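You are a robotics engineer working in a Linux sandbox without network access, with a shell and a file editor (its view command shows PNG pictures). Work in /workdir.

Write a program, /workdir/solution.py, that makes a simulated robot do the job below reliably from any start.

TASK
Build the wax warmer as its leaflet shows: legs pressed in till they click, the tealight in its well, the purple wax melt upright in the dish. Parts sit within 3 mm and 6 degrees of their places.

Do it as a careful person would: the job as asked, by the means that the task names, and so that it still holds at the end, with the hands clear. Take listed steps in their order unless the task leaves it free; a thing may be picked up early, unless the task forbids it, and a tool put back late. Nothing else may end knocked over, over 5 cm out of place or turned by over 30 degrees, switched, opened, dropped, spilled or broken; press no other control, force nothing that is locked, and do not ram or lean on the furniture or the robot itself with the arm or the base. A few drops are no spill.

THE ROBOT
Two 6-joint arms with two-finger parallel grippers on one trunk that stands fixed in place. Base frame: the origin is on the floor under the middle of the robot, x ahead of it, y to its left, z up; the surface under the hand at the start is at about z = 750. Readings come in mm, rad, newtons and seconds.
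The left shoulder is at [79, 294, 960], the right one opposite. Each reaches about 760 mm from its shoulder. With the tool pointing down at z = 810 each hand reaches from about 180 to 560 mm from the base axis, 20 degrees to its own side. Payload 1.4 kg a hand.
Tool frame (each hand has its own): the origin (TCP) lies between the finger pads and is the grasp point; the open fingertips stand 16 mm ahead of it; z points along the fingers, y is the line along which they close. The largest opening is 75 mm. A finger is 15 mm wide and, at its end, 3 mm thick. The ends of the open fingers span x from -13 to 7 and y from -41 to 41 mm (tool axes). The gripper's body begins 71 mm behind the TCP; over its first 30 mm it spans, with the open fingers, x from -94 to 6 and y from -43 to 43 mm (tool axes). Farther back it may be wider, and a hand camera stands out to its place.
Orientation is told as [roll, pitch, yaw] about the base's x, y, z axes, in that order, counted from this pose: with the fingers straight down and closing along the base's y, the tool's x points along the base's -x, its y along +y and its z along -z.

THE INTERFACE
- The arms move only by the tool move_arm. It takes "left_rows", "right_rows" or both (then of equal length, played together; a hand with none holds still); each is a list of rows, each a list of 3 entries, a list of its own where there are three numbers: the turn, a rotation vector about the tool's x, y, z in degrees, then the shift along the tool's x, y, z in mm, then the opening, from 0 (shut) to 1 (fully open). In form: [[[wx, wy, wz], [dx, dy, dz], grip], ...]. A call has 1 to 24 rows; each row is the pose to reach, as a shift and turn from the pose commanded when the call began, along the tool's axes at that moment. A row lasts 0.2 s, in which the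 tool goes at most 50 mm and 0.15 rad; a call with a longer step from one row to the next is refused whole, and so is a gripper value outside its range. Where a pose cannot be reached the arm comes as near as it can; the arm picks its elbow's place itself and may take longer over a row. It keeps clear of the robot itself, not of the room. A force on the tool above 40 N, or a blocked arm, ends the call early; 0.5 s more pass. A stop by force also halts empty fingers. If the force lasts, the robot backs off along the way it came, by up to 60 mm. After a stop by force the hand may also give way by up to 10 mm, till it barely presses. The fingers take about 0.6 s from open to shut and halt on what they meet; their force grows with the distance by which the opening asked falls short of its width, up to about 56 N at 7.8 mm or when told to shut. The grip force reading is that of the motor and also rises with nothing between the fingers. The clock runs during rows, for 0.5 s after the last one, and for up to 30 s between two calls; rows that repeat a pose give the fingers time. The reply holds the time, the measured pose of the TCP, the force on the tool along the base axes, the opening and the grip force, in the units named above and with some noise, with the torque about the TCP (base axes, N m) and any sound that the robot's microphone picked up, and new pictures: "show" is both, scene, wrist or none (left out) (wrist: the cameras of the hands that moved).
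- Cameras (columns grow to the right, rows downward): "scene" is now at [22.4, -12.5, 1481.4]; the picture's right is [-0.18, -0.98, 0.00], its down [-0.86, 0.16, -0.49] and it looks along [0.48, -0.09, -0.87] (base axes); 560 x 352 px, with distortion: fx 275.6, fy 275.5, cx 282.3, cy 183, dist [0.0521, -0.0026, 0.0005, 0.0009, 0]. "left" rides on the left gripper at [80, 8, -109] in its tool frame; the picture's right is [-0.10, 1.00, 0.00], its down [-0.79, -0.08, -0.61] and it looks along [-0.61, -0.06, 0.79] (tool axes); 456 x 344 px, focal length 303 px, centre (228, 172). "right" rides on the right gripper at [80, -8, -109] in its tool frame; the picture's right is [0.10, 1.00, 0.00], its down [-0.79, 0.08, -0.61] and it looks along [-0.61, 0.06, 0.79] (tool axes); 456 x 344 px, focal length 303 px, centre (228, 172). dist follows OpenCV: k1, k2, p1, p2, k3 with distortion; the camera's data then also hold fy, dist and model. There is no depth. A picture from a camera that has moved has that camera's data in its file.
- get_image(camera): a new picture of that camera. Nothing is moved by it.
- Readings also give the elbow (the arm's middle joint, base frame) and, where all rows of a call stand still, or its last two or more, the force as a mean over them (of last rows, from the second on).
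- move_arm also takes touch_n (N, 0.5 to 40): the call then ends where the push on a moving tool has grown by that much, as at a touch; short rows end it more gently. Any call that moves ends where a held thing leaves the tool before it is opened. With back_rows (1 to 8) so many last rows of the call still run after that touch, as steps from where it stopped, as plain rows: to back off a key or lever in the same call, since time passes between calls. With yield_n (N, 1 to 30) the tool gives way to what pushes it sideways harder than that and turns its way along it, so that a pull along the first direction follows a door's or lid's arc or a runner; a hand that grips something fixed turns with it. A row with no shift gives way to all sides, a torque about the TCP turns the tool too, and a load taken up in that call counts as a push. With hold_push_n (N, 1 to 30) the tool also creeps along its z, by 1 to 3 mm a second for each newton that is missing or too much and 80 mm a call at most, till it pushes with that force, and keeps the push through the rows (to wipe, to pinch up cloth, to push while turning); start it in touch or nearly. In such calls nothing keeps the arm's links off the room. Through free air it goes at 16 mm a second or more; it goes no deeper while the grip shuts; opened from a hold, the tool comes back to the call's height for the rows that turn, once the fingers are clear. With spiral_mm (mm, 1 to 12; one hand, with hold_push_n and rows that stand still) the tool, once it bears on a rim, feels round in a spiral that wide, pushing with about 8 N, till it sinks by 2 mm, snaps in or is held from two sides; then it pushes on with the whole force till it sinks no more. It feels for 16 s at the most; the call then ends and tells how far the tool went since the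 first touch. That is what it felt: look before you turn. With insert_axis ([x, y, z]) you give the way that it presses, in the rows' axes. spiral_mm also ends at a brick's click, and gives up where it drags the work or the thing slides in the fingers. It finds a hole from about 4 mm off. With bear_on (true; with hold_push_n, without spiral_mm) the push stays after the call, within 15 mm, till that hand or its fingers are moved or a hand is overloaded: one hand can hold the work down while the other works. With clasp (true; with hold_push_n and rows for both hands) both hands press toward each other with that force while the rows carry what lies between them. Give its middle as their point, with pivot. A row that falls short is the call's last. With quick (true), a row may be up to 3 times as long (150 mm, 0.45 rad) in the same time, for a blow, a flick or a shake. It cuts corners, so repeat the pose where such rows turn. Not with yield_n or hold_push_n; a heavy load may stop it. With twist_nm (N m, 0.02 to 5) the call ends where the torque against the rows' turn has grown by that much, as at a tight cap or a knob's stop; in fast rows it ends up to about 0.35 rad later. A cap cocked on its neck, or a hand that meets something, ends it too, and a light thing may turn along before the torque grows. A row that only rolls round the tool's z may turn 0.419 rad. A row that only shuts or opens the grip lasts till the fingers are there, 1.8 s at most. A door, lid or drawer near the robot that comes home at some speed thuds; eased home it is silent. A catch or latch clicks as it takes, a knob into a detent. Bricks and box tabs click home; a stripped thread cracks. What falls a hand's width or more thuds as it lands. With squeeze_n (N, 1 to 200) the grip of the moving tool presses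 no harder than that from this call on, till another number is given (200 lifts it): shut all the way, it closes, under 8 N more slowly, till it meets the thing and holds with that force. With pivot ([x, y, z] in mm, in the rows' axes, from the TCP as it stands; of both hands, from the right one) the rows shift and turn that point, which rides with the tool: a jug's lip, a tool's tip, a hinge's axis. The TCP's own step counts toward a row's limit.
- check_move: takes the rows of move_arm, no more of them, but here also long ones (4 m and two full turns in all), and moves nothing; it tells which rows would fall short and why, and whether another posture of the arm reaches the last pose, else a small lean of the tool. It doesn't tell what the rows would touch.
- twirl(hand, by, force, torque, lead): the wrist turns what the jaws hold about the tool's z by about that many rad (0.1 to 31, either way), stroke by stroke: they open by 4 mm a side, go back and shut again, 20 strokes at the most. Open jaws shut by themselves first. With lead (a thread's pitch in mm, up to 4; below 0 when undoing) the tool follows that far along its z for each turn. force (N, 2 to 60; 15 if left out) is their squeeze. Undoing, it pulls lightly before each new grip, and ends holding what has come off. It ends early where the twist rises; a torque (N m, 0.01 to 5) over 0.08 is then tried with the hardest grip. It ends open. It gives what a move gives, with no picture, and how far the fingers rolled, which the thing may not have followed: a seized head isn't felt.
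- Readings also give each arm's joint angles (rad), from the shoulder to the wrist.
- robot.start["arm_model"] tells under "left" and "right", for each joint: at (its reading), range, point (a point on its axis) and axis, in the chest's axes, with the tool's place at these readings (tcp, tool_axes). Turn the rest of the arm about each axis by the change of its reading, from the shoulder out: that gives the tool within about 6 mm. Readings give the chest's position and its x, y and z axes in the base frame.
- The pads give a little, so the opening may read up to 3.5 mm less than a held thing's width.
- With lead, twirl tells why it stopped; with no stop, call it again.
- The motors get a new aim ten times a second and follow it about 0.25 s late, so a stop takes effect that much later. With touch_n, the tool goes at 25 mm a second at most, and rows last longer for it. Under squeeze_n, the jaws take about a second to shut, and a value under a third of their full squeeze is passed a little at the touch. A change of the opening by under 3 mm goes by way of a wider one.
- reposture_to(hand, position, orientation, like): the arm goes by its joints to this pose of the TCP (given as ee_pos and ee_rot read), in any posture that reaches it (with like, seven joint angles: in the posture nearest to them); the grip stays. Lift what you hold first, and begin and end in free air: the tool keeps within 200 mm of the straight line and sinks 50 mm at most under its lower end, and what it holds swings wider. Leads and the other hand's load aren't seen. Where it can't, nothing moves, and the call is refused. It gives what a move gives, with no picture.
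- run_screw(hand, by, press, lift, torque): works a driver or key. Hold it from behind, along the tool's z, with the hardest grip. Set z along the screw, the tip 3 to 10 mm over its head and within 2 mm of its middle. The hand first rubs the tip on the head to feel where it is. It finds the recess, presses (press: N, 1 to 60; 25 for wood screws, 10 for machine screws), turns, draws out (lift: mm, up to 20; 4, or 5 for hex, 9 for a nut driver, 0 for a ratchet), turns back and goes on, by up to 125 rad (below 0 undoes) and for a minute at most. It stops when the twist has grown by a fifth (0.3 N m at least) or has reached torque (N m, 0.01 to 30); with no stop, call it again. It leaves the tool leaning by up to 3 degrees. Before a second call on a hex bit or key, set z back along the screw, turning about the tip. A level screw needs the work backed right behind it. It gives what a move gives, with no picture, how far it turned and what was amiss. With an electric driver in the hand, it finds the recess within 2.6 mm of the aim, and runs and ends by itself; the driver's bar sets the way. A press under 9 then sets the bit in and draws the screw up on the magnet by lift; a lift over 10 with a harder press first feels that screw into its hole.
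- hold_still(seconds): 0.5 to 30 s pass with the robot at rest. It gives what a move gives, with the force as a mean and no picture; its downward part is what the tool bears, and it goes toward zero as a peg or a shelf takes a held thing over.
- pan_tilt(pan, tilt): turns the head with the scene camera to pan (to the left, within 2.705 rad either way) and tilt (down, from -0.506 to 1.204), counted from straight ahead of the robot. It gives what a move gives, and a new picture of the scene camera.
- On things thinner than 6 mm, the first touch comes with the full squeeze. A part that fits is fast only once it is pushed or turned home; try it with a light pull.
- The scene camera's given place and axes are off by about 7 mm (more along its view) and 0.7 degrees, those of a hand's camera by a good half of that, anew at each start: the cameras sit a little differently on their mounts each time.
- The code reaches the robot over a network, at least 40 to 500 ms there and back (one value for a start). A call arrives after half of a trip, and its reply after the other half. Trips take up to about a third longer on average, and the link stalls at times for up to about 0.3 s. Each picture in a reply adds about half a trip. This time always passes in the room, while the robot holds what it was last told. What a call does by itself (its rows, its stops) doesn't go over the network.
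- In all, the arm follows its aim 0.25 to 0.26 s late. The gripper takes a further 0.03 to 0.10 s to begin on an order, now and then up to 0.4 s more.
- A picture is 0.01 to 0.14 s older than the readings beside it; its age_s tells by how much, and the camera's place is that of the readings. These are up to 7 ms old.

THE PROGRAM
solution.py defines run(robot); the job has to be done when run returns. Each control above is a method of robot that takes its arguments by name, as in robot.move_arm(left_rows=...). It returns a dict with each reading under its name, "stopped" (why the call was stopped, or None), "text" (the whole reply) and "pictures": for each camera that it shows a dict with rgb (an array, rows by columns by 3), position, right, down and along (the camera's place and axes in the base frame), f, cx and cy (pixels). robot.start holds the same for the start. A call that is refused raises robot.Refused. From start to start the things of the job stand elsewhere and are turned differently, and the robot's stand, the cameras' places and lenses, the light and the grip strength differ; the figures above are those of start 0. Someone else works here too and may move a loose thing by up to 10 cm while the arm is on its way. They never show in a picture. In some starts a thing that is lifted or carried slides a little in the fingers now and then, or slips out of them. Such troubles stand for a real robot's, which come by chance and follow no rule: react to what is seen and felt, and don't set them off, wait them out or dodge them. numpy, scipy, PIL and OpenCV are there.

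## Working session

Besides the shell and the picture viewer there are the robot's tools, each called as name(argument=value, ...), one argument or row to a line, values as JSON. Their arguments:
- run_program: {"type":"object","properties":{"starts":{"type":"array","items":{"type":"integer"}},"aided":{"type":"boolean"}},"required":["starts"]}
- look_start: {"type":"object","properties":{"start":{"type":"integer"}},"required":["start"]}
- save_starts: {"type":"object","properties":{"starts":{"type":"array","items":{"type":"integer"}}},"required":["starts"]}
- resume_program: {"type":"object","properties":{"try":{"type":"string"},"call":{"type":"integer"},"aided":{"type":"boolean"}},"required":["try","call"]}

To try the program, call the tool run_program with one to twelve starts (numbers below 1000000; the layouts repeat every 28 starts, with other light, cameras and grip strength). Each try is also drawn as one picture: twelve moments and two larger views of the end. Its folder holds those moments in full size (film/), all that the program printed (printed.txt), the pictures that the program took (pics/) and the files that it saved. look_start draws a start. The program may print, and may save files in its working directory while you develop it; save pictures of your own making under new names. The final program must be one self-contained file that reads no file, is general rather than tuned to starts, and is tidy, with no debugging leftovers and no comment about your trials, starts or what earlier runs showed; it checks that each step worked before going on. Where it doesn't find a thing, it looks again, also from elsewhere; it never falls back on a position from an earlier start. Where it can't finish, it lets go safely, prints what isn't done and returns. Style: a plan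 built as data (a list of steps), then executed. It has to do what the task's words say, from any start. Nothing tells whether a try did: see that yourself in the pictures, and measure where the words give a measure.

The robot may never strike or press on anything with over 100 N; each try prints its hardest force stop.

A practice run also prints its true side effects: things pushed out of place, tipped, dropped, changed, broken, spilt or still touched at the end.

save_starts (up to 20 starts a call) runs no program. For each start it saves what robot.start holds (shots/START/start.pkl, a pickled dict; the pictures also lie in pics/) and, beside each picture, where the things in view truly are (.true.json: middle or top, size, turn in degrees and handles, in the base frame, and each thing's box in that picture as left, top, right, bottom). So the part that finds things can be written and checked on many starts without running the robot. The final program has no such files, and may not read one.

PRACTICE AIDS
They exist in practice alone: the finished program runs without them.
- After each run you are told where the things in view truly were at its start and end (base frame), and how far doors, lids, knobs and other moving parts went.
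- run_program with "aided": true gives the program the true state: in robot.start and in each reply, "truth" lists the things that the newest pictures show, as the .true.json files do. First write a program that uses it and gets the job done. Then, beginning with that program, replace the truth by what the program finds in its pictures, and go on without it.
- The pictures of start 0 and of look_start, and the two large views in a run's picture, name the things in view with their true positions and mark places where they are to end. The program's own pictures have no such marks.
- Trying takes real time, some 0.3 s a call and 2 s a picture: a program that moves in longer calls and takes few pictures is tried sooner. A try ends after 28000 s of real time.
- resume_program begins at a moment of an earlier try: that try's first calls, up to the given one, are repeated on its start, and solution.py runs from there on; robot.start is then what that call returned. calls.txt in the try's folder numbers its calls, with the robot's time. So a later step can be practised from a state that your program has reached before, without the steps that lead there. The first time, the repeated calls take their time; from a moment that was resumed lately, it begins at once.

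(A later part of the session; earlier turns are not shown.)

```bash
cd /workdir && ls && wc -l src/*.py && cat mk.sh && cat src/a_geometry.py src/b_shapes.py
```

```text
core.py
dbg.sh
dev
ed.py
inj.sh
mk.sh
mont.py
pics
runs
shots
show.py
solution.py
src
src_v1
src_v2
start0
v
   91 src/a_geometry.py
  196 src/b_shapes.py
   91 src/c_belief.py
  281 src/d_arm.py
  283 src/e_vision.py
  154 src/f_plan.py
  243 src/g_scene.py
  407 src/h_job.py
 1746 total
#!/bin/bash
cd /workdir; cat src/[a-h]_*.py > core.py; cat core.py dev/tail.py > solution.py; python3 -c "import ast;ast.parse(open('solution.py').read())"
"""Build the wax warmer: tealight, three legs, ring, dish and melt on the base.

The arms are soft and their readings are some degrees off, so one Kalman filter holds the errors of
the arms and cameras together with the poses of all things, and every picture corrects it through
the outlines of the known shapes. One hand carries a part while the other watches from the side.
Lengths are in mm, angles in rad.
"""
import re
from collections import namedtuple
from dataclasses import dataclass
from functools import lru_cache
from itertools import chain, product

import cv2
import numpy as np

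TABLE = 750.0
UP = np.array([0.0, 0.0, 1.0])
DEG = np.pi / 180


class Mishap(Exception):
    """A step did not go as it should."""


# ---------------------------------------------------------------- geometry

def unit(v):
    return v / np.maximum(np.linalg.norm(v, axis=-1, keepdims=True), 1e-9)


def wrap(angle, period=2 * np.pi):
    return (angle + period / 2) % period - period / 2


def rotation(vector):
    return cv2.Rodrigues(np.array(vector, float))[0]


def rotation_vector(R):
    axis = np.array([R[2, 1] - R[1, 2], R[0, 2] - R[2, 0], R[1, 0] - R[0, 1]])
    return unit(axis) * np.arctan2(np.linalg.norm(axis), np.trace(R) - 1)


def rx(angle):
    c, s = np.cos(angle), np.sin(angle)
    return np.array([[1, 0, 0], [0, c, -s], [0, s, c]])


def ry(angle):
    c, s = np.cos(angle), np.sin(angle)
    return np.array([[c, 0, s], [0, 1, 0], [-s, 0, c]])


def rz(angle):
    c, s = np.cos(angle), np.sin(angle)
    return np.array([[c, -s, 0], [s, c, 0], [0, 0, 1]])


def frame(R=np.eye(3), position=(0, 0, 0)):
    T = np.eye(4)
    T[:3, :3], T[:3, 3] = R, position
    return T


def invert(T):
    return frame(T[:3, :3].T, -T[:3, :3].T @ T[:3, 3])


def apply(T, points):
    return np.asarray(points, float) @ T[:3, :3].T + T[:3, 3]


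def raised(T, height):
    return frame(T[:3, :3], T[:3, 3] + height * UP)


def yaw_of(T):
    return np.arctan2(T[1, 0], T[0, 0])


def tilt_of(T):
    return np.arccos(np.clip(T[2, 2], -1, 1))


def adjoint(T):
    """Takes a small turn and shift in the axes of T to a twist about the origin."""
    R, p = T[:3, :3], T[:3, 3]
    return np.block([[R, np.zeros((3, 3))], [np.cross(p, R.T).T, R]])


# ---------------------------------------------------------------- shapes

# How the colour's shares change on crossing an edge inwards; ANY takes every change.
GREEN, PURPLE, WAX = (-1.5, 1.5, 0), (0.5, -1, 0.5), (0.5, 0.5, -1)
BRASS, WOOD, ANY = (0.5, 0.1, -0.6), (1.5, -0.9, -0.6), (0, 0, 0)
DARK, LIGHT = (-0.4, -0.5, -0.1), (0.4, 0.5, 0.1)

# Limits of log(R/G), log(B/G) and log(G), each counted from the colour of the table.
COLOURS = {
    'table': ((-0.09, 0.08), (-0.14, 0.07), (-0.7, 0.35)),
    'green': ((-0.8, -0.22), (-0.2, 0.2), (-0.9, 0.6)),
    'black': ((-0.2, 0.1), (0.0, 0.4), (-2.6, -0.6)),
    'white': ((-0.13, 0.04), (0.08, 0.3), (-0.35, 0.9)),
    'purple': ((0.15, 1.2), (0.35, 1.8), (-1.6, 0.4)),
    'wax': ((-0.08, 0.3), (-1.4, -0.17), (0.05, 0.9)),
    'wood': ((0.1, 0.7), (-2.0, -0.16), (-1.0, 0.3)),
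}

# trace(eye, pixels per mm) gives the points, tangents and inward directions of an edge.
# A keyed edge shows the spin; a faint one helps a fit but need not show.
Edge = namedtuple('Edge', 'trace tint faint keyed', defaults=[False, False])


def corner(eye, points, wall, face, part):
    """Of a sharp edge: what stands out as an 'outline', shows as a 'crease', or is the 'border' of its face."""
    sight = unit(eye - points)
    on_wall, on_face = (wall * sight).sum(1), sight @ face
    keep = {'outline': (on_wall * on_face < 0) & (abs(on_wall) > 0.08),
            'crease': (on_wall > 0.15) & (on_face > 0.1), 'border': on_face > 0.1}[part]
    inward = -wall - face if part == 'outline' else -wall
    return points[keep], np.cross(wall, face)[keep], inward[keep]


def rim(radius, z, tint, part='outline', up=1, out=1, centre=(0, 0), faint=False):
    def trace(eye, scale):
        turn = np.linspace(0, 2 * np.pi, int(np.clip(1.8 * radius * scale, 14, 80)), endpoint=False)
        radial = np.stack([np.cos(turn), np.sin(turn), 0 * turn], 1)
        return corner(eye, radius * radial + [*centre, z], out * radial, up * UP, part)
    return Edge(trace, tint, faint, any(centre))


def flank(r0, z0, r1, z1, tint, faint=False):
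    def trace(eye, scale):
        slope, away = (r1 - r0) / (z1 - z0), np.hypot(eye[0], eye[1])
        cosine = (r0 + slope * (eye[2] - z0)) / max(away, 1e-6)
        share = np.tile(np.linspace(0.12, 0.88, int((z1 - z0) * scale / 5) + 1), 2 * (abs(cosine) < 0.9))
        sides = np.repeat([1, -1], len(share) // 2)
        turn = np.arctan2(eye[1], eye[0]) + sides * np.arccos(np.clip(cosine, -1, 1))
        radial = np.stack([np.cos(turn), np.sin(turn), 0 * turn], 1)
        along = slope * radial + UP
        return r0 * radial + z0 * UP + (z1 - z0) * share[:, None] * along, along, -radial
    return Edge(trace, tint, faint)


def line(a, b, inward, tint, ledge=False):
    a, b = np.array(a, float), np.array(b, float)

    def trace(eye, scale):
        count = int(np.clip(np.linalg.norm(b - a) * scale / 4, 3, 20))
        points = a + np.linspace(0.12, 0.88, count)[:, None] * (b - a)
        inwards = np.tile(np.array(inward, float), (count, 1))
        if ledge:
            return corner(eye, points, -inwards, UP, 'outline')
        return points, np.tile(b - a, (count, 1)), inwards
    return Edge(trace, tint)


def tubes(*parts):
    """Distance from a stack of tubes, each given as (inner radius, outer radius, bottom, top)."""
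    def distance(p):
        r, z = np.hypot(p[..., 0], p[..., 1]), p[..., 2]
        gaps = [(np.maximum(r - outer, (inner or -99) - r), np.maximum(low - z, z - high))
                for inner, outer, low, high in parts]
        return np.min([np.where((a > 0) & (b > 0), np.hypot(a, b), np.maximum(a, b)) for a, b in gaps], 0)
    return distance


def box(half_x, half_y, height):
    return lambda p: np.max(abs(p - [0, 0, height / 2]) - [half_x, half_y, height / 2], -1)


def easel(p):
    return np.max([abs(p[..., 1]) - 210, (abs(p[..., 0]) - 100 + p[..., 2] * 0.36) * 0.94, p[..., 2] - 267], 0)


def disc(outer, inner=0):
    return lambda x, y: (np.hypot(x, y) < outer) & (np.hypot(x, y) >= inner)


def strip(x0, x1, half_y):
    return lambda x, y: (x > x0) & (x < x1) & (abs(y) < half_y)


# A thing seen from above: its colour, the patch that has it, the patch's height, the headings to try,
# and how far back the table shows round it.
Mark = namedtuple('Mark', 'colour patch height headings back', defaults=[(0,), np.inf])
# Width between the fingers, opening on the way, heights of the fingertips on an upright part and on a tipped one,
# distance from the axis, force.
Grip = namedtuple('Grip', 'width opening tips waist offset squeeze')


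@dataclass(eq=False)
class Shape:
    name: str
    radius: float
    height: float
    distance: object
    edges: list
    mark: Mark = None
    grip: Grip = None
    rests: tuple = ()              # tilt in degrees and height of the middle, for each way to lie on the table

    @property
    def keyed(self):
        return any(edge.keyed for edge in self.edges)

    def lying(self, heading, tilt, middle):
        R = rz(heading) @ ry(tilt * DEG)
        return frame(R, middle - R @ UP * self.height / 2)


HOLES = [(41 * np.cos(a * DEG), 41 * np.sin(a * DEG)) for a in (90, 210, 330)]

BASE = Shape('base', 55, 22, tubes((0, 55, 0, 17), (21, 55, 0, 21.5)),
             [rim(55, 22, GREEN), rim(55, 22, LIGHT, 'crease'), flank(55, 2, 55, 20, GREEN),
              rim(19.1, 18.35, LIGHT, faint=True)] + [rim(3.95, 21.7, DARK, 'border', centre=hole) for hole in HOLES],
             Mark('green', disc(54), 13))
TEALIGHT = Shape('tealight', 19, 16, tubes((0, 18.8, 0, 15.8)),
                 [rim(17.4, 16.3, WAX, 'border'), rim(19, 0, ANY, up=-1, faint=True), flank(19, 1, 19, 15, ANY, True)],
                 Mark('wax', disc(16), 16), Grip(38, 66, (7,), 8, 0, 14), ((0, 8), (90, 19), (180, 8)))
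LEG = Shape('leg', 6, 98, tubes((0, 5.6, 11, 86), (0, 3.8, 0, 11), (0, 2, 86, 97)),
            [flank(5.7, 12, 5.7, 85, BRASS), rim(5.7, 11, BRASS, up=-1), rim(5.7, 85.9, ANY),
             flank(2.3, 89, 2.3, 94, ANY), flank(3.8, 1, 3.8, 8, BRASS), rim(3.5, 0, BRASS, up=-1)],
            Mark('wood', strip(-42, 42, 5), 6, np.arange(-90, 90, 6) * DEG), Grip(12, 40, (44, 60), 52, 0, 200), ((90, 5.7),))
RING = Shape('ring', 51, 8, tubes((24.5, 50.6, 0, 7.7)),
             [rim(50.55, 8, DARK), rim(24.55, 8, DARK, out=-1), rim(50.55, 8, LIGHT, 'crease', faint=True),
              rim(50.55, 0, DARK, up=-1, faint=True), rim(24.55, 0, DARK, up=-1, out=-1, faint=True)]
             + [rim(3.4, 7.8, ANY, 'border', centre=hole) for hole in HOLES],
             Mark('black', disc(50, 26), 18), Grip(27, 48, (1,), 4, 37.2, 40), ((0, 4),))
DISH = Shape('dish', 29, 26, tubes((26.2, 28.8, 14, 25.8), (22.5, 25, 8, 14), (0, 19, 0, 3)),
             [rim(29, 26, ANY, 'border'), rim(26, 26, LIGHT, out=-1), rim(29, 14, ANY, up=-1, faint=True),
              rim(17.8, 3.4, ANY, faint=True), flank(29, 14, 29, 26, ANY, True)],
             Mark('white', disc(27), 18), Grip(58, 75, (16.5,), 19, 0, 18), ((0, 13), (80, 27), (180, 13)))
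MELT = Shape('melt', 15, 24, tubes((0, 11, 0, 12), (0, 12.6, 12, 23.8)),
             [rim(14.5, 24, PURPLE), rim(14.5, 24, ANY, 'crease', faint=True), rim(11, 0, PURPLE, up=-1),
              flank(11, 0, 14.5, 24, PURPLE)],
             Mark('purple', disc(14), 15), Grip(29.5, 56, (15,), 21, 0, 12), ((0, 12), (82, 12.6), (180, 12)))
BLOCK = Shape('leg block', 80, 22, box(28, 75, 22),
              [line((28 * s, -75, 22), (28 * s, 75, 22), (-s, 0, 0), WOOD, True) for s in (1, -1)]
              + [line((-28, 75 * s, 22), (28, 75 * s, 22), (0, -s, 0), WOOD, True) for s in (1, -1)],
              Mark('wood', strip(-32, 32, 75), 12, np.arange(-90, 90, 7.5) * DEG))
REST = Shape('ring rest', 59, 14, tubes((0, 56, 0, 13.5)), [])
LEAFLET = Shape('leaflet', 232, 265, easel,
                [line((-97, -210, 4), (-97, 210, 4), (0.36, 0, 1), (-0.3, 0, 1))]
                + [line((-96, 210 * s, 4), (-30, 210 * s, 187), (0, -s, 0), (-0.3, 0, 1)) for s in (1, -1)],
                Mark('white', strip(-97, -60, 210), 0, np.arange(-20, 21, 4) * DEG, -60))


def finger_edges(width):
    """The outline of both fingers as the hand's own camera sees it, in tool axes."""
    edges = []
    for s in (1, -1):
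        y = s * width / 2
        edges += [line((-8.3, y, 16), (-35.7, y, -24), (1, 0, 0), DARK),
                  line((6.25, y, 16), (-8.3, y, 16), (0, 0, -1), DARK),
                  line((6.25, y + s * 1.6, 16), (6.25, y + s * 6.25, -10), (0, -s, 0), DARK),
                  line((6.25, y + s * 8.2, -16), (6.25, y + s * 14.95, -32), (0, -s, 0), DARK)]
    return edges


def finger_thickness(z):
    return np.interp(z, (-62, -32, -16, -10, 16), (30, 15, 8.3, 6.3, 2.5))


def gripper_distance(p, width):
    """Distance of points in tool axes from the fingers and the gripper's body."""
    x, y, z = p[..., 0], abs(p[..., 1]) - width / 2, p[..., 2]
    finger = np.max([x - 6.3, 0.8 * (0.75 * (z - 16) - 8.3 - x), -y, y - finger_thickness(z), z - 16, -62 - z], 0)
    body, camera = box(50, 45, 140)(p - [-44, 0, -202]), box(50, 22, 24)(p - [56, 0, -128])
    return np.min([finger, body, camera], 0)


@lru_cache(64)
def gripper_spheres(width):
    """Centres (tool axes) and radii of spheres that fill the gripper, and which are fingertips."""
    spheres = []
    for z, s in product((13.5, 5, -5, -17, -31, -47), (1, -1)):
        half, back = finger_thickness(z) / 2, -8.3 - 0.85 * (16 - z)
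        for x in np.linspace(back + half, 6.3 - half, 3 if z > 0 else 5):
            spheres.append((x, s * (width / 2 + half), z, half + 1))
    spheres += [(x, y, z, 20) for x, y, z in product((-75, -44, -13), (-27, 0, 27), (-80, -110))]
    spheres += [(-44, 0, -138, 38), (25, 0, -112, 14), (45, 0, -112, 14), (65, 0, -112, 16), (88, 0, -116, 28)]
    spheres = np.array(spheres, float)
    return spheres[:, :3], spheres[:, 3], spheres[:, 2] > -20
```

```bash
cd /workdir && cat src/c_belief.py src/d_arm.py
```

```text
# ---------------------------------------------------------------- what is believed about arms and things

class Belief:
    """Mean and covariance of all errors."""
    SIZE = 144

    def __init__(self):
        self.mean, self.cov, self.used = np.zeros(self.SIZE), np.zeros((self.SIZE, self.SIZE)), 0

    def add(self, sigma, mean=0.0):
        at = slice(self.used, self.used + len(sigma))
        self.used = at.stop
        self.reset(at, sigma, mean)
        return at

    def reset(self, at, sigma, mean=0.0):
        self.fade(at, 0.0, sigma)
        self.mean[at] = mean

    def fade(self, at, keep, sigma):
        """Keep only a share of what is known about some errors."""
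        self.mean[at] *= keep
        self.cov[at] *= keep
        self.cov[:, at] *= keep
        self.cov[at, at] += (1 - keep ** 2) * np.diag(np.square(sigma))


class Body:
    """A frame that rides on another one, or stands in the room, with six errors: turn, then shift."""

    def __init__(self, belief, shape=None, parent=None, local=None, sigma=np.zeros(6)):
        self.belief, self.shape, self.parent, self.local = belief, shape, parent, local
        self.at, self.lost = belief.add(sigma), local is None

    @property
    def known(self):
        return not self.lost and (self.parent is None or self.parent.known)

    def save(self):
        return self.parent, self.local, self.lost, self.belief.mean.copy(), self.belief.cov.copy()

    def restore(self, saved):
        self.parent, self.local, self.lost = saved[:3]
        self.belief.mean, self.belief.cov = saved[3].copy(), saved[4].copy()

    def put(self, parent, local, sigma):
        self.parent, self.local, self.lost = parent, local, False
        self.belief.reset(self.at, sigma)

    def relative(self):
        error = self.belief.mean[self.at]
        return self.local @ frame(rotation(error[:3]), error[3:])

    def pose(self):
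        return self.relative() if self.parent is None else self.parent.pose() @ self.relative()

    def middle(self):
        return apply(self.pose(), UP * self.shape.height / 2)

    def jacobian(self):
        J = np.zeros((6, Belief.SIZE)) if self.parent is None else self.parent.jacobian()
        J[:, self.at] += adjoint(self.pose())
        return J

    def attach(self, parent):
        """From now on ride on another frame, from the same pose."""
        T, J, belief = self.pose(), self.jacobian(), self.belief
        change = np.eye(Belief.SIZE)
        change[self.at] = adjoint(invert(T)) @ (J if parent is None else J - parent.jacobian())
        belief.cov = change @ belief.cov @ change.T
        belief.mean[self.at] = 0
        self.parent, self.local = parent, T if parent is None else invert(parent.pose()) @ T

    def loosen(self, sigma, axes=None):
        """Allow for an unknown turn and shift in the given axes, else in the body's own."""
        A = np.eye(6) if axes is None else adjoint(invert(self.pose()) @ axes)
        self.belief.cov[self.at, self.at] += A @ np.diag(np.square(sigma)) @ A.T

    def nudge(self, shift):
        self.belief.mean[self.at][3:] += shift

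    def spin_known(self):
        return not self.shape.keyed or self.belief.cov[self.at, self.at][2, 2] < (8 * DEG) ** 2

    def edges(self):
        return [edge for edge in self.shape.edges if self.spin_known() or not edge.keyed]

    def distance(self, points):
        return self.shape.distance(apply(invert(self.pose()), points))


# ---------------------------------------------------------------- the arms

TOOL_DOWN = np.diag([-1.0, 1.0, -1.0])
WRIST_TO_TCP = np.array([44, 0, 166.3])
LOWEST = np.array([-2.58, -0.45, 0.24, -1.535, 0.035, -2.059])
HIGHEST = np.array([2.58, 2.059, 3.054, 1.535, 3.106, 2.059])
STIFFNESS = np.array([80, 80, 80, 10, 10, 10.0])                   # N m per rad
FRICTION = np.array([3.5, 7, 6, 5, 4, 4]) / 1000                   # lag behind the command
OFFSETS = np.array([25, 22, 22, 55, 35, 45]) / 1000                # error of the readings
DRIFT = np.array([2.5, 2.5, 2.5, 3.5, 3.5, 3.5]) / 1000            # error that changes with the posture
FULL_OPENING = 75.0
ANCHOR = np.array([0, 0, 10.0])                                    # the point of the tool that goes on a part's axis


class Arm:
    """Kinematics, errors and motion of one arm. As a frame it is the tool."""
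    known = True

    def __init__(self, link, side, belief):
        self.link, self.side, self.belief = link, side, belief
        self.sign = 1 if side == 'left' else -1
        self.shoulder = np.array([60, 300 * self.sign, 960.0])
        self.park = np.array([-1.05, -0.1, 1.6, 1.35, np.pi / 2, 0])
        self.offset = belief.add(OFFSETS)
        self.sag = belief.add(np.array([0, 0.7, 0.7, 4, 5, 0]) / 1000, np.array([0, 1, 0.5, 7, 10, 0]) / 1000)
        self.slack = belief.add(np.full(6, 0.001), np.array([-0.002, 0, 0, 0, 0, 0]))
        self.drift = belief.add(DRIFT)
        self.reading = self.command = self.read()
        self.way, self.push, self.load = np.zeros((3, 6))
        self.grip, self.held, self.bumps = 1.0, None, 0
        self.berth = 30.0                         # room to spare until its errors are known
        self.take_reading()
        self.camera = Body(belief, None, self, invert(self.forward(self.reading)) @ camera_pose(
            link.robot.start['pictures'][side]), [0.006, 0.006, 0.006, 3, 3.5, 5])

    # kinematics

    def chain(self, q):
        """A point on each joint's axis, the axes, and the pose of the tool."""
        s = self.sign
        swing = rz(-s * q[0])
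        upper = swing @ ry(q[1])
        fore = upper @ ry(q[2] - np.pi / 2)
        wrist = fore @ ry(q[3] - np.pi / 2)
        palm = wrist @ rx(s * (q[4] - np.pi / 2))
        R = palm @ rz(s * q[5]) @ TOOL_DOWN
        points = np.cumsum([self.shoulder, swing @ [20, 0, 0], upper @ [0, 0, 264], fore @ [245, 0, 60],
                            wrist @ [0, 0, -74], np.zeros(3)], 0)
        axes = np.array([-s * UP, swing[:, 1], swing[:, 1], swing[:, 1], s * wrist[:, 0], s * palm[:, 2]])
        return points, axes, frame(R, points[-1] + R @ WRIST_TO_TCP)

    def forward(self, q):
        return self.chain(q)[2]

    def inverse(self, T, margin=0.0):
        """Joint angles for a pose of the tool, or None where it is out of reach."""
        w = apply(T, -WRIST_TO_TCP) - self.shoulder
        swing = np.arctan2(w[1], w[0])
        M = rz(-swing) @ T[:3, :3] @ TOOL_DOWN
        pitch = np.arctan2(M[0, 2], M[2, 2])
        out, up = np.hypot(w[0], w[1]) - 20 + 74 * np.sin(pitch), w[2] + 74 * np.cos(pitch)
        upper, fore = 264, np.hypot(245, 60)
        cosine = (out ** 2 + up ** 2 - upper ** 2 - fore ** 2) / (2 * upper * fore)
        if abs(cosine) > 1:
            return None
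        bend = np.arccos(cosine)
        lift = np.arctan2(out, up) - np.arctan2(fore * np.sin(bend), upper + fore * cosine)
        elbow = bend + np.arctan2(60, 245)
        q = np.array([-self.sign * swing, lift, elbow, pitch - lift - elbow + np.pi,
                      np.pi / 2 - self.sign * np.arcsin(np.clip(M[1, 2], -1, 1)),
                      self.sign * np.arctan2(M[1, 0], M[1, 1])])
        return q if (q > LOWEST + margin).all() and (q < HIGHEST - margin).all() else None

    def reach(self, T):
        q = self.inverse(T)
        if q is None:
            raise Mishap(f'the {self.side} hand cannot reach that far')
        return q

    def heading_to(self, point):
        return np.arctan2(*(point - self.shoulder)[1::-1])

    def weight_torque(self, q):
        points, axes, T = self.chain(q)
        centres = np.array([*(points[1:4] + points[2:5]) / 2, points[4], points[4] + T[:3, :3] @ [5, 0, 70]])
        weights = np.outer([1.47, 0.98, 0.47, 0.4, 0.75], -9.81 * UP)
        return np.array([axes[j] @ np.cross(centres - points[j], weights)[max(j - 1, 0):].sum(0) / 1000
                         for j in range(6)])

    # where the hand truly is

    def read(self):
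        """The joint angles as read, refined by the finer reading of the tool's place."""
        q = np.delete(np.array(self.link.reply[f'{self.side}_joint angles'], float), 2)
        points, axes, T = self.chain(q)
        J = np.cross(axes, T[:3, 3] - points).T
        return q + J.T @ np.linalg.solve(J @ J.T + 200 ** 2 * np.eye(3), self.link.reply[f'{self.side}_ee_pos'] - T[:3, 3])

    def take_reading(self):
        before, self.reading = self.reading, self.read()
        self.width = self.link.reply[f'{self.side}_gripper_width']
        self.torque = self.weight_torque(self.reading) + self.load
        self.belief.fade(self.drift, np.exp(-np.linalg.norm(self.reading - before) / 0.8 - 0.005), DRIFT)

    def error(self, torque, way):
        mean = self.belief.mean
        return mean[self.offset] + mean[self.sag] * torque + mean[self.slack] * way + mean[self.drift]

    def joints(self):
        return self.reading + self.error(self.torque, self.way)

    def pose(self):
        return self.forward(self.joints())

    def jacobian(self):
        points, axes, _ = self.chain(self.joints())
        twists, J = np.vstack([axes.T, np.cross(points, axes).T]), np.zeros((6, Belief.SIZE))
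        for at, factor in ((self.offset, 1), (self.sag, self.torque), (self.slack, self.way), (self.drift, 1)):
            J[:, at] = twists * factor
        return J

    def grip_axes(self):
        """A frame between the fingertips: y along the line of closing, z as nearly upward as that allows."""
        T = self.pose()
        x = unit(np.cross(T[:3, 1], UP))
        return frame(np.column_stack([x, T[:3, 1], np.cross(x, T[:3, 1])]), apply(T, ANCHOR))

    def holds(self):
        return self.width > self.held.shape.grip.width - 7 and not self.held.lost

    def edges(self):
        return finger_edges(self.width)

    def distance(self, points):
        return gripper_distance(apply(invert(self.pose()), points), self.width)

    def spheres(self, q, width):
        """Centres and radii of spheres that fill the arm, and which are fingertips."""
        (_, shoulder, elbow, bend, wrist, _), axes, T = self.chain(q)
        centres, radii, tips = gripper_spheres(width)
        crook = elbow + 0.24 * np.cross(bend - elbow, axes[2])
        motor = wrist + 56 * self.sign * axes[4] + 0.15 * (bend - wrist)
        links = np.vstack([np.linspace(shoulder, elbow, 4), np.linspace(crook, bend, 7), (bend + wrist) / 2, wrist, motor])
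        return (np.vstack([apply(T, centres), links]), np.r_[radii, np.full(len(links) - 1, 38), 44],
                np.r_[tips, np.zeros(len(links), bool)])

    def trunk_gap(self, q, width):
        """The gap between the gripper and the robot's deck, shoulder and neck, going by the readings."""
        centres, radii, _ = gripper_spheres(width)
        x, y, z = apply(self.forward(q - self.error(self.torque, self.way)), centres).T
        deck = np.max([x - 168, abs(y) - 440, z - 856], 0)
        posts = np.minimum(np.hypot(x - 60, abs(y) - 300) - 70, np.hypot(x, y) - 50)
        return (np.minimum(deck, posts) - np.where(radii < 30, np.minimum(radii, 14), radii + 9)).min()

    # motion

    def play(self, commands, **options):
        """Play joint commands as the rows of one call. Returns why it was cut short, if it was."""
        steps = [invert(self.forward(self.command)) @ self.forward(q) for q in commands]
        rows = [[(rotation_vector(T[:3, :3]) / DEG).tolist(), T[:3, 3].tolist(), self.grip] for T in steps]
        reply = self.link.call('move_arm', **{f'{self.side}_rows': rows}, **options)
        self.command = commands[-1]
        stop = reply['stopped'] or ('out of reach' if 'out of reach' in reply['text'] else None)
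        if stop:
            self.command, self.load = self.reading + self.push, np.zeros(6)
            self.take_reading()
        return stop

    def send(self, commands, leeway=0.0, **options):
        """Play joint commands. The arm may stall within `leeway` of their end; if it leans on something, it goes back."""
        trail = [self.command]
        for first in range(0, len(commands), 24):
            trail += commands[first:first + 24]
            stop = self.play(trail[first + 1:], **options)
            if re.search(f'the {self.side} [a-z ]+ leant on', self.link.reply['text']):
                self.bumps += 1
                reached = abs(np.array(trail) - self.reading).max(1).argmin()
                self.play(self.paced(trail[reached::-1][:12], 25.0)[:24])
                raise Mishap(f'the {self.side} arm touched something')
            if stop:
                if 'blocked' not in stop or self.shortfall(commands[-1]) > leeway:
                    raise Mishap(f'the {self.side} arm was {stop}')
                return

    def paced(self, commands, step, ease=True):
        """Rows through joint commands, none of them longer than `step`."""
        corners = np.array([self.command, *commands])
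        fine = np.vstack([np.linspace(a, b, 8, endpoint=False) for a, b in zip(corners, corners[1:])] + [corners[-1]])
        poses = [self.forward(q) for q in fine]
        moves = [invert(a) @ b for a, b in zip(poses, poses[1:])]
        length = np.cumsum([0] + [max(np.linalg.norm(T[:3, 3]), 330 * np.linalg.norm(rotation_vector(T[:3, :3])), 1e-6)
                                  for T in moves])
        share = np.linspace(0, 1, int(length[-1] / step * (1.35 if ease else 1)) + 2)[1:]
        if ease:
            share = share - 0.35 * np.sin(2 * np.pi * share) / (2 * np.pi)
        return list(np.array([np.interp(share * length[-1], length, joint) for joint in fine.T]).T)

    def follow(self, path, step, leeway=0.0):
        """Move through true joint angles, making up for friction and for the errors of the readings."""
        commands, way, before = [], self.way, self.joints()
        for q in path:
            way = np.where(abs(q - before) > 0.004, np.sign(q - before), way)
            push = self.push + FRICTION * (way - self.way)
            commands.append(np.clip(q - self.error(self.weight_torque(q), way) + push, LOWEST, HIGHEST))
            before = q
        rows = self.paced(commands, step)
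        self.way, self.push = way, push
        self.send(rows, leeway)

    def shortfall(self, command):
        return np.linalg.norm((self.forward(self.reading + self.push) - self.forward(command))[:3, 3])

    def fly(self, path, step=38.0):
        """Move through free air, where any shortfall is the arm's own."""
        self.follow(path, step, 35.0)
        lag = np.clip(self.command - self.reading, -0.012, 0.012)
        self.push = (lag + FRICTION * self.way) / 2
        if self.shortfall(self.command) > 7:
            self.command = self.reading + self.push

    def feel(self, path, step):
        """Move close to things, which the hand is not to meet."""
        self.follow(path, step)
        if self.shortfall(self.command) > 14:
            raise Mishap(f'the {self.side} hand met something')
        self.push = np.clip(self.command - self.reading, -0.03, 0.03)

    def line(self, T):
        """Joint angles along the straight line from here to a pose of the tool."""
        start = self.pose()
        turn, shift = rotation_vector(start[:3, :3].T @ T[:3, :3]), T[:3, 3] - start[:3, 3]
        shares = np.linspace(0, 1, int(np.linalg.norm(shift) / 20) + 2)[1:]
        return [self.reach(frame(start[:3, :3] @ rotation(turn * s), start[:3, 3] + shift * s)) for s in shares]

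    def settle(self, T, point=np.zeros(3), within=0.6):
        """Come down onto a pose, again if need be: the joints stop alike only after like strokes."""
        q = self.reach(T)
        back = self.reach(raised(T, 7)) - q
        back = np.where(abs(back) > 0.008, back, 0.008 * np.where(abs(back) > 0.001, np.sign(back), 1))
        for _ in range(4):
            self.feel([q + back, q], 10.0)
            miss = apply(self.pose(), point) - apply(T, point)
            if np.linalg.norm(miss * [1, 1, 0.4]) < within:
                return

    def press(self, T, point, force):
        """Hold the tool at T and push a point of it straight down, by setting each joint off as its spring needs."""
        q = self.reach(T)
        points, axes, _ = self.chain(q)
        self.load = (axes * np.cross(apply(T, point) - points, force * UP)).sum(1) / 1000
        command = q - self.error(self.weight_torque(q) + self.load, self.way) + self.push - self.load / STIFFNESS
        rows = self.paced([np.clip(command, LOWEST, HIGHEST)], 45.0 if force > 12 else 12.0, ease=False)
        self.send(rows, np.inf)

    def set_opening(self, width, **options):
        self.grip = min(width / FULL_OPENING, 1.0)
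        self.send([self.command] * 2, **options)


class Link:
    """The robot, with the arms kept up to date on every reply."""

    def __init__(self, robot, belief):
        self.robot, self.reply, self.clicks = robot, robot.start, 0
        self.arms = [Arm(self, side, belief) for side in ('left', 'right')]

    def call(self, control, **arguments):
        try:
            reply = getattr(self.robot, control)(**arguments)
        except self.robot.Refused as refusal:
            raise Mishap(f'{control} was refused: {refusal}') from refusal
        self.clicks += any(sound in reply.get('heard', '') for sound in ('snap', 'click'))
        if 'left_joint angles' in reply:
            self.reply = reply
            for arm in self.arms:
                arm.take_reading()
                if arm.held and f'({arm.side} hand): the held thing left' in reply['text']:
                    arm.held.lost = True
        return reply
```

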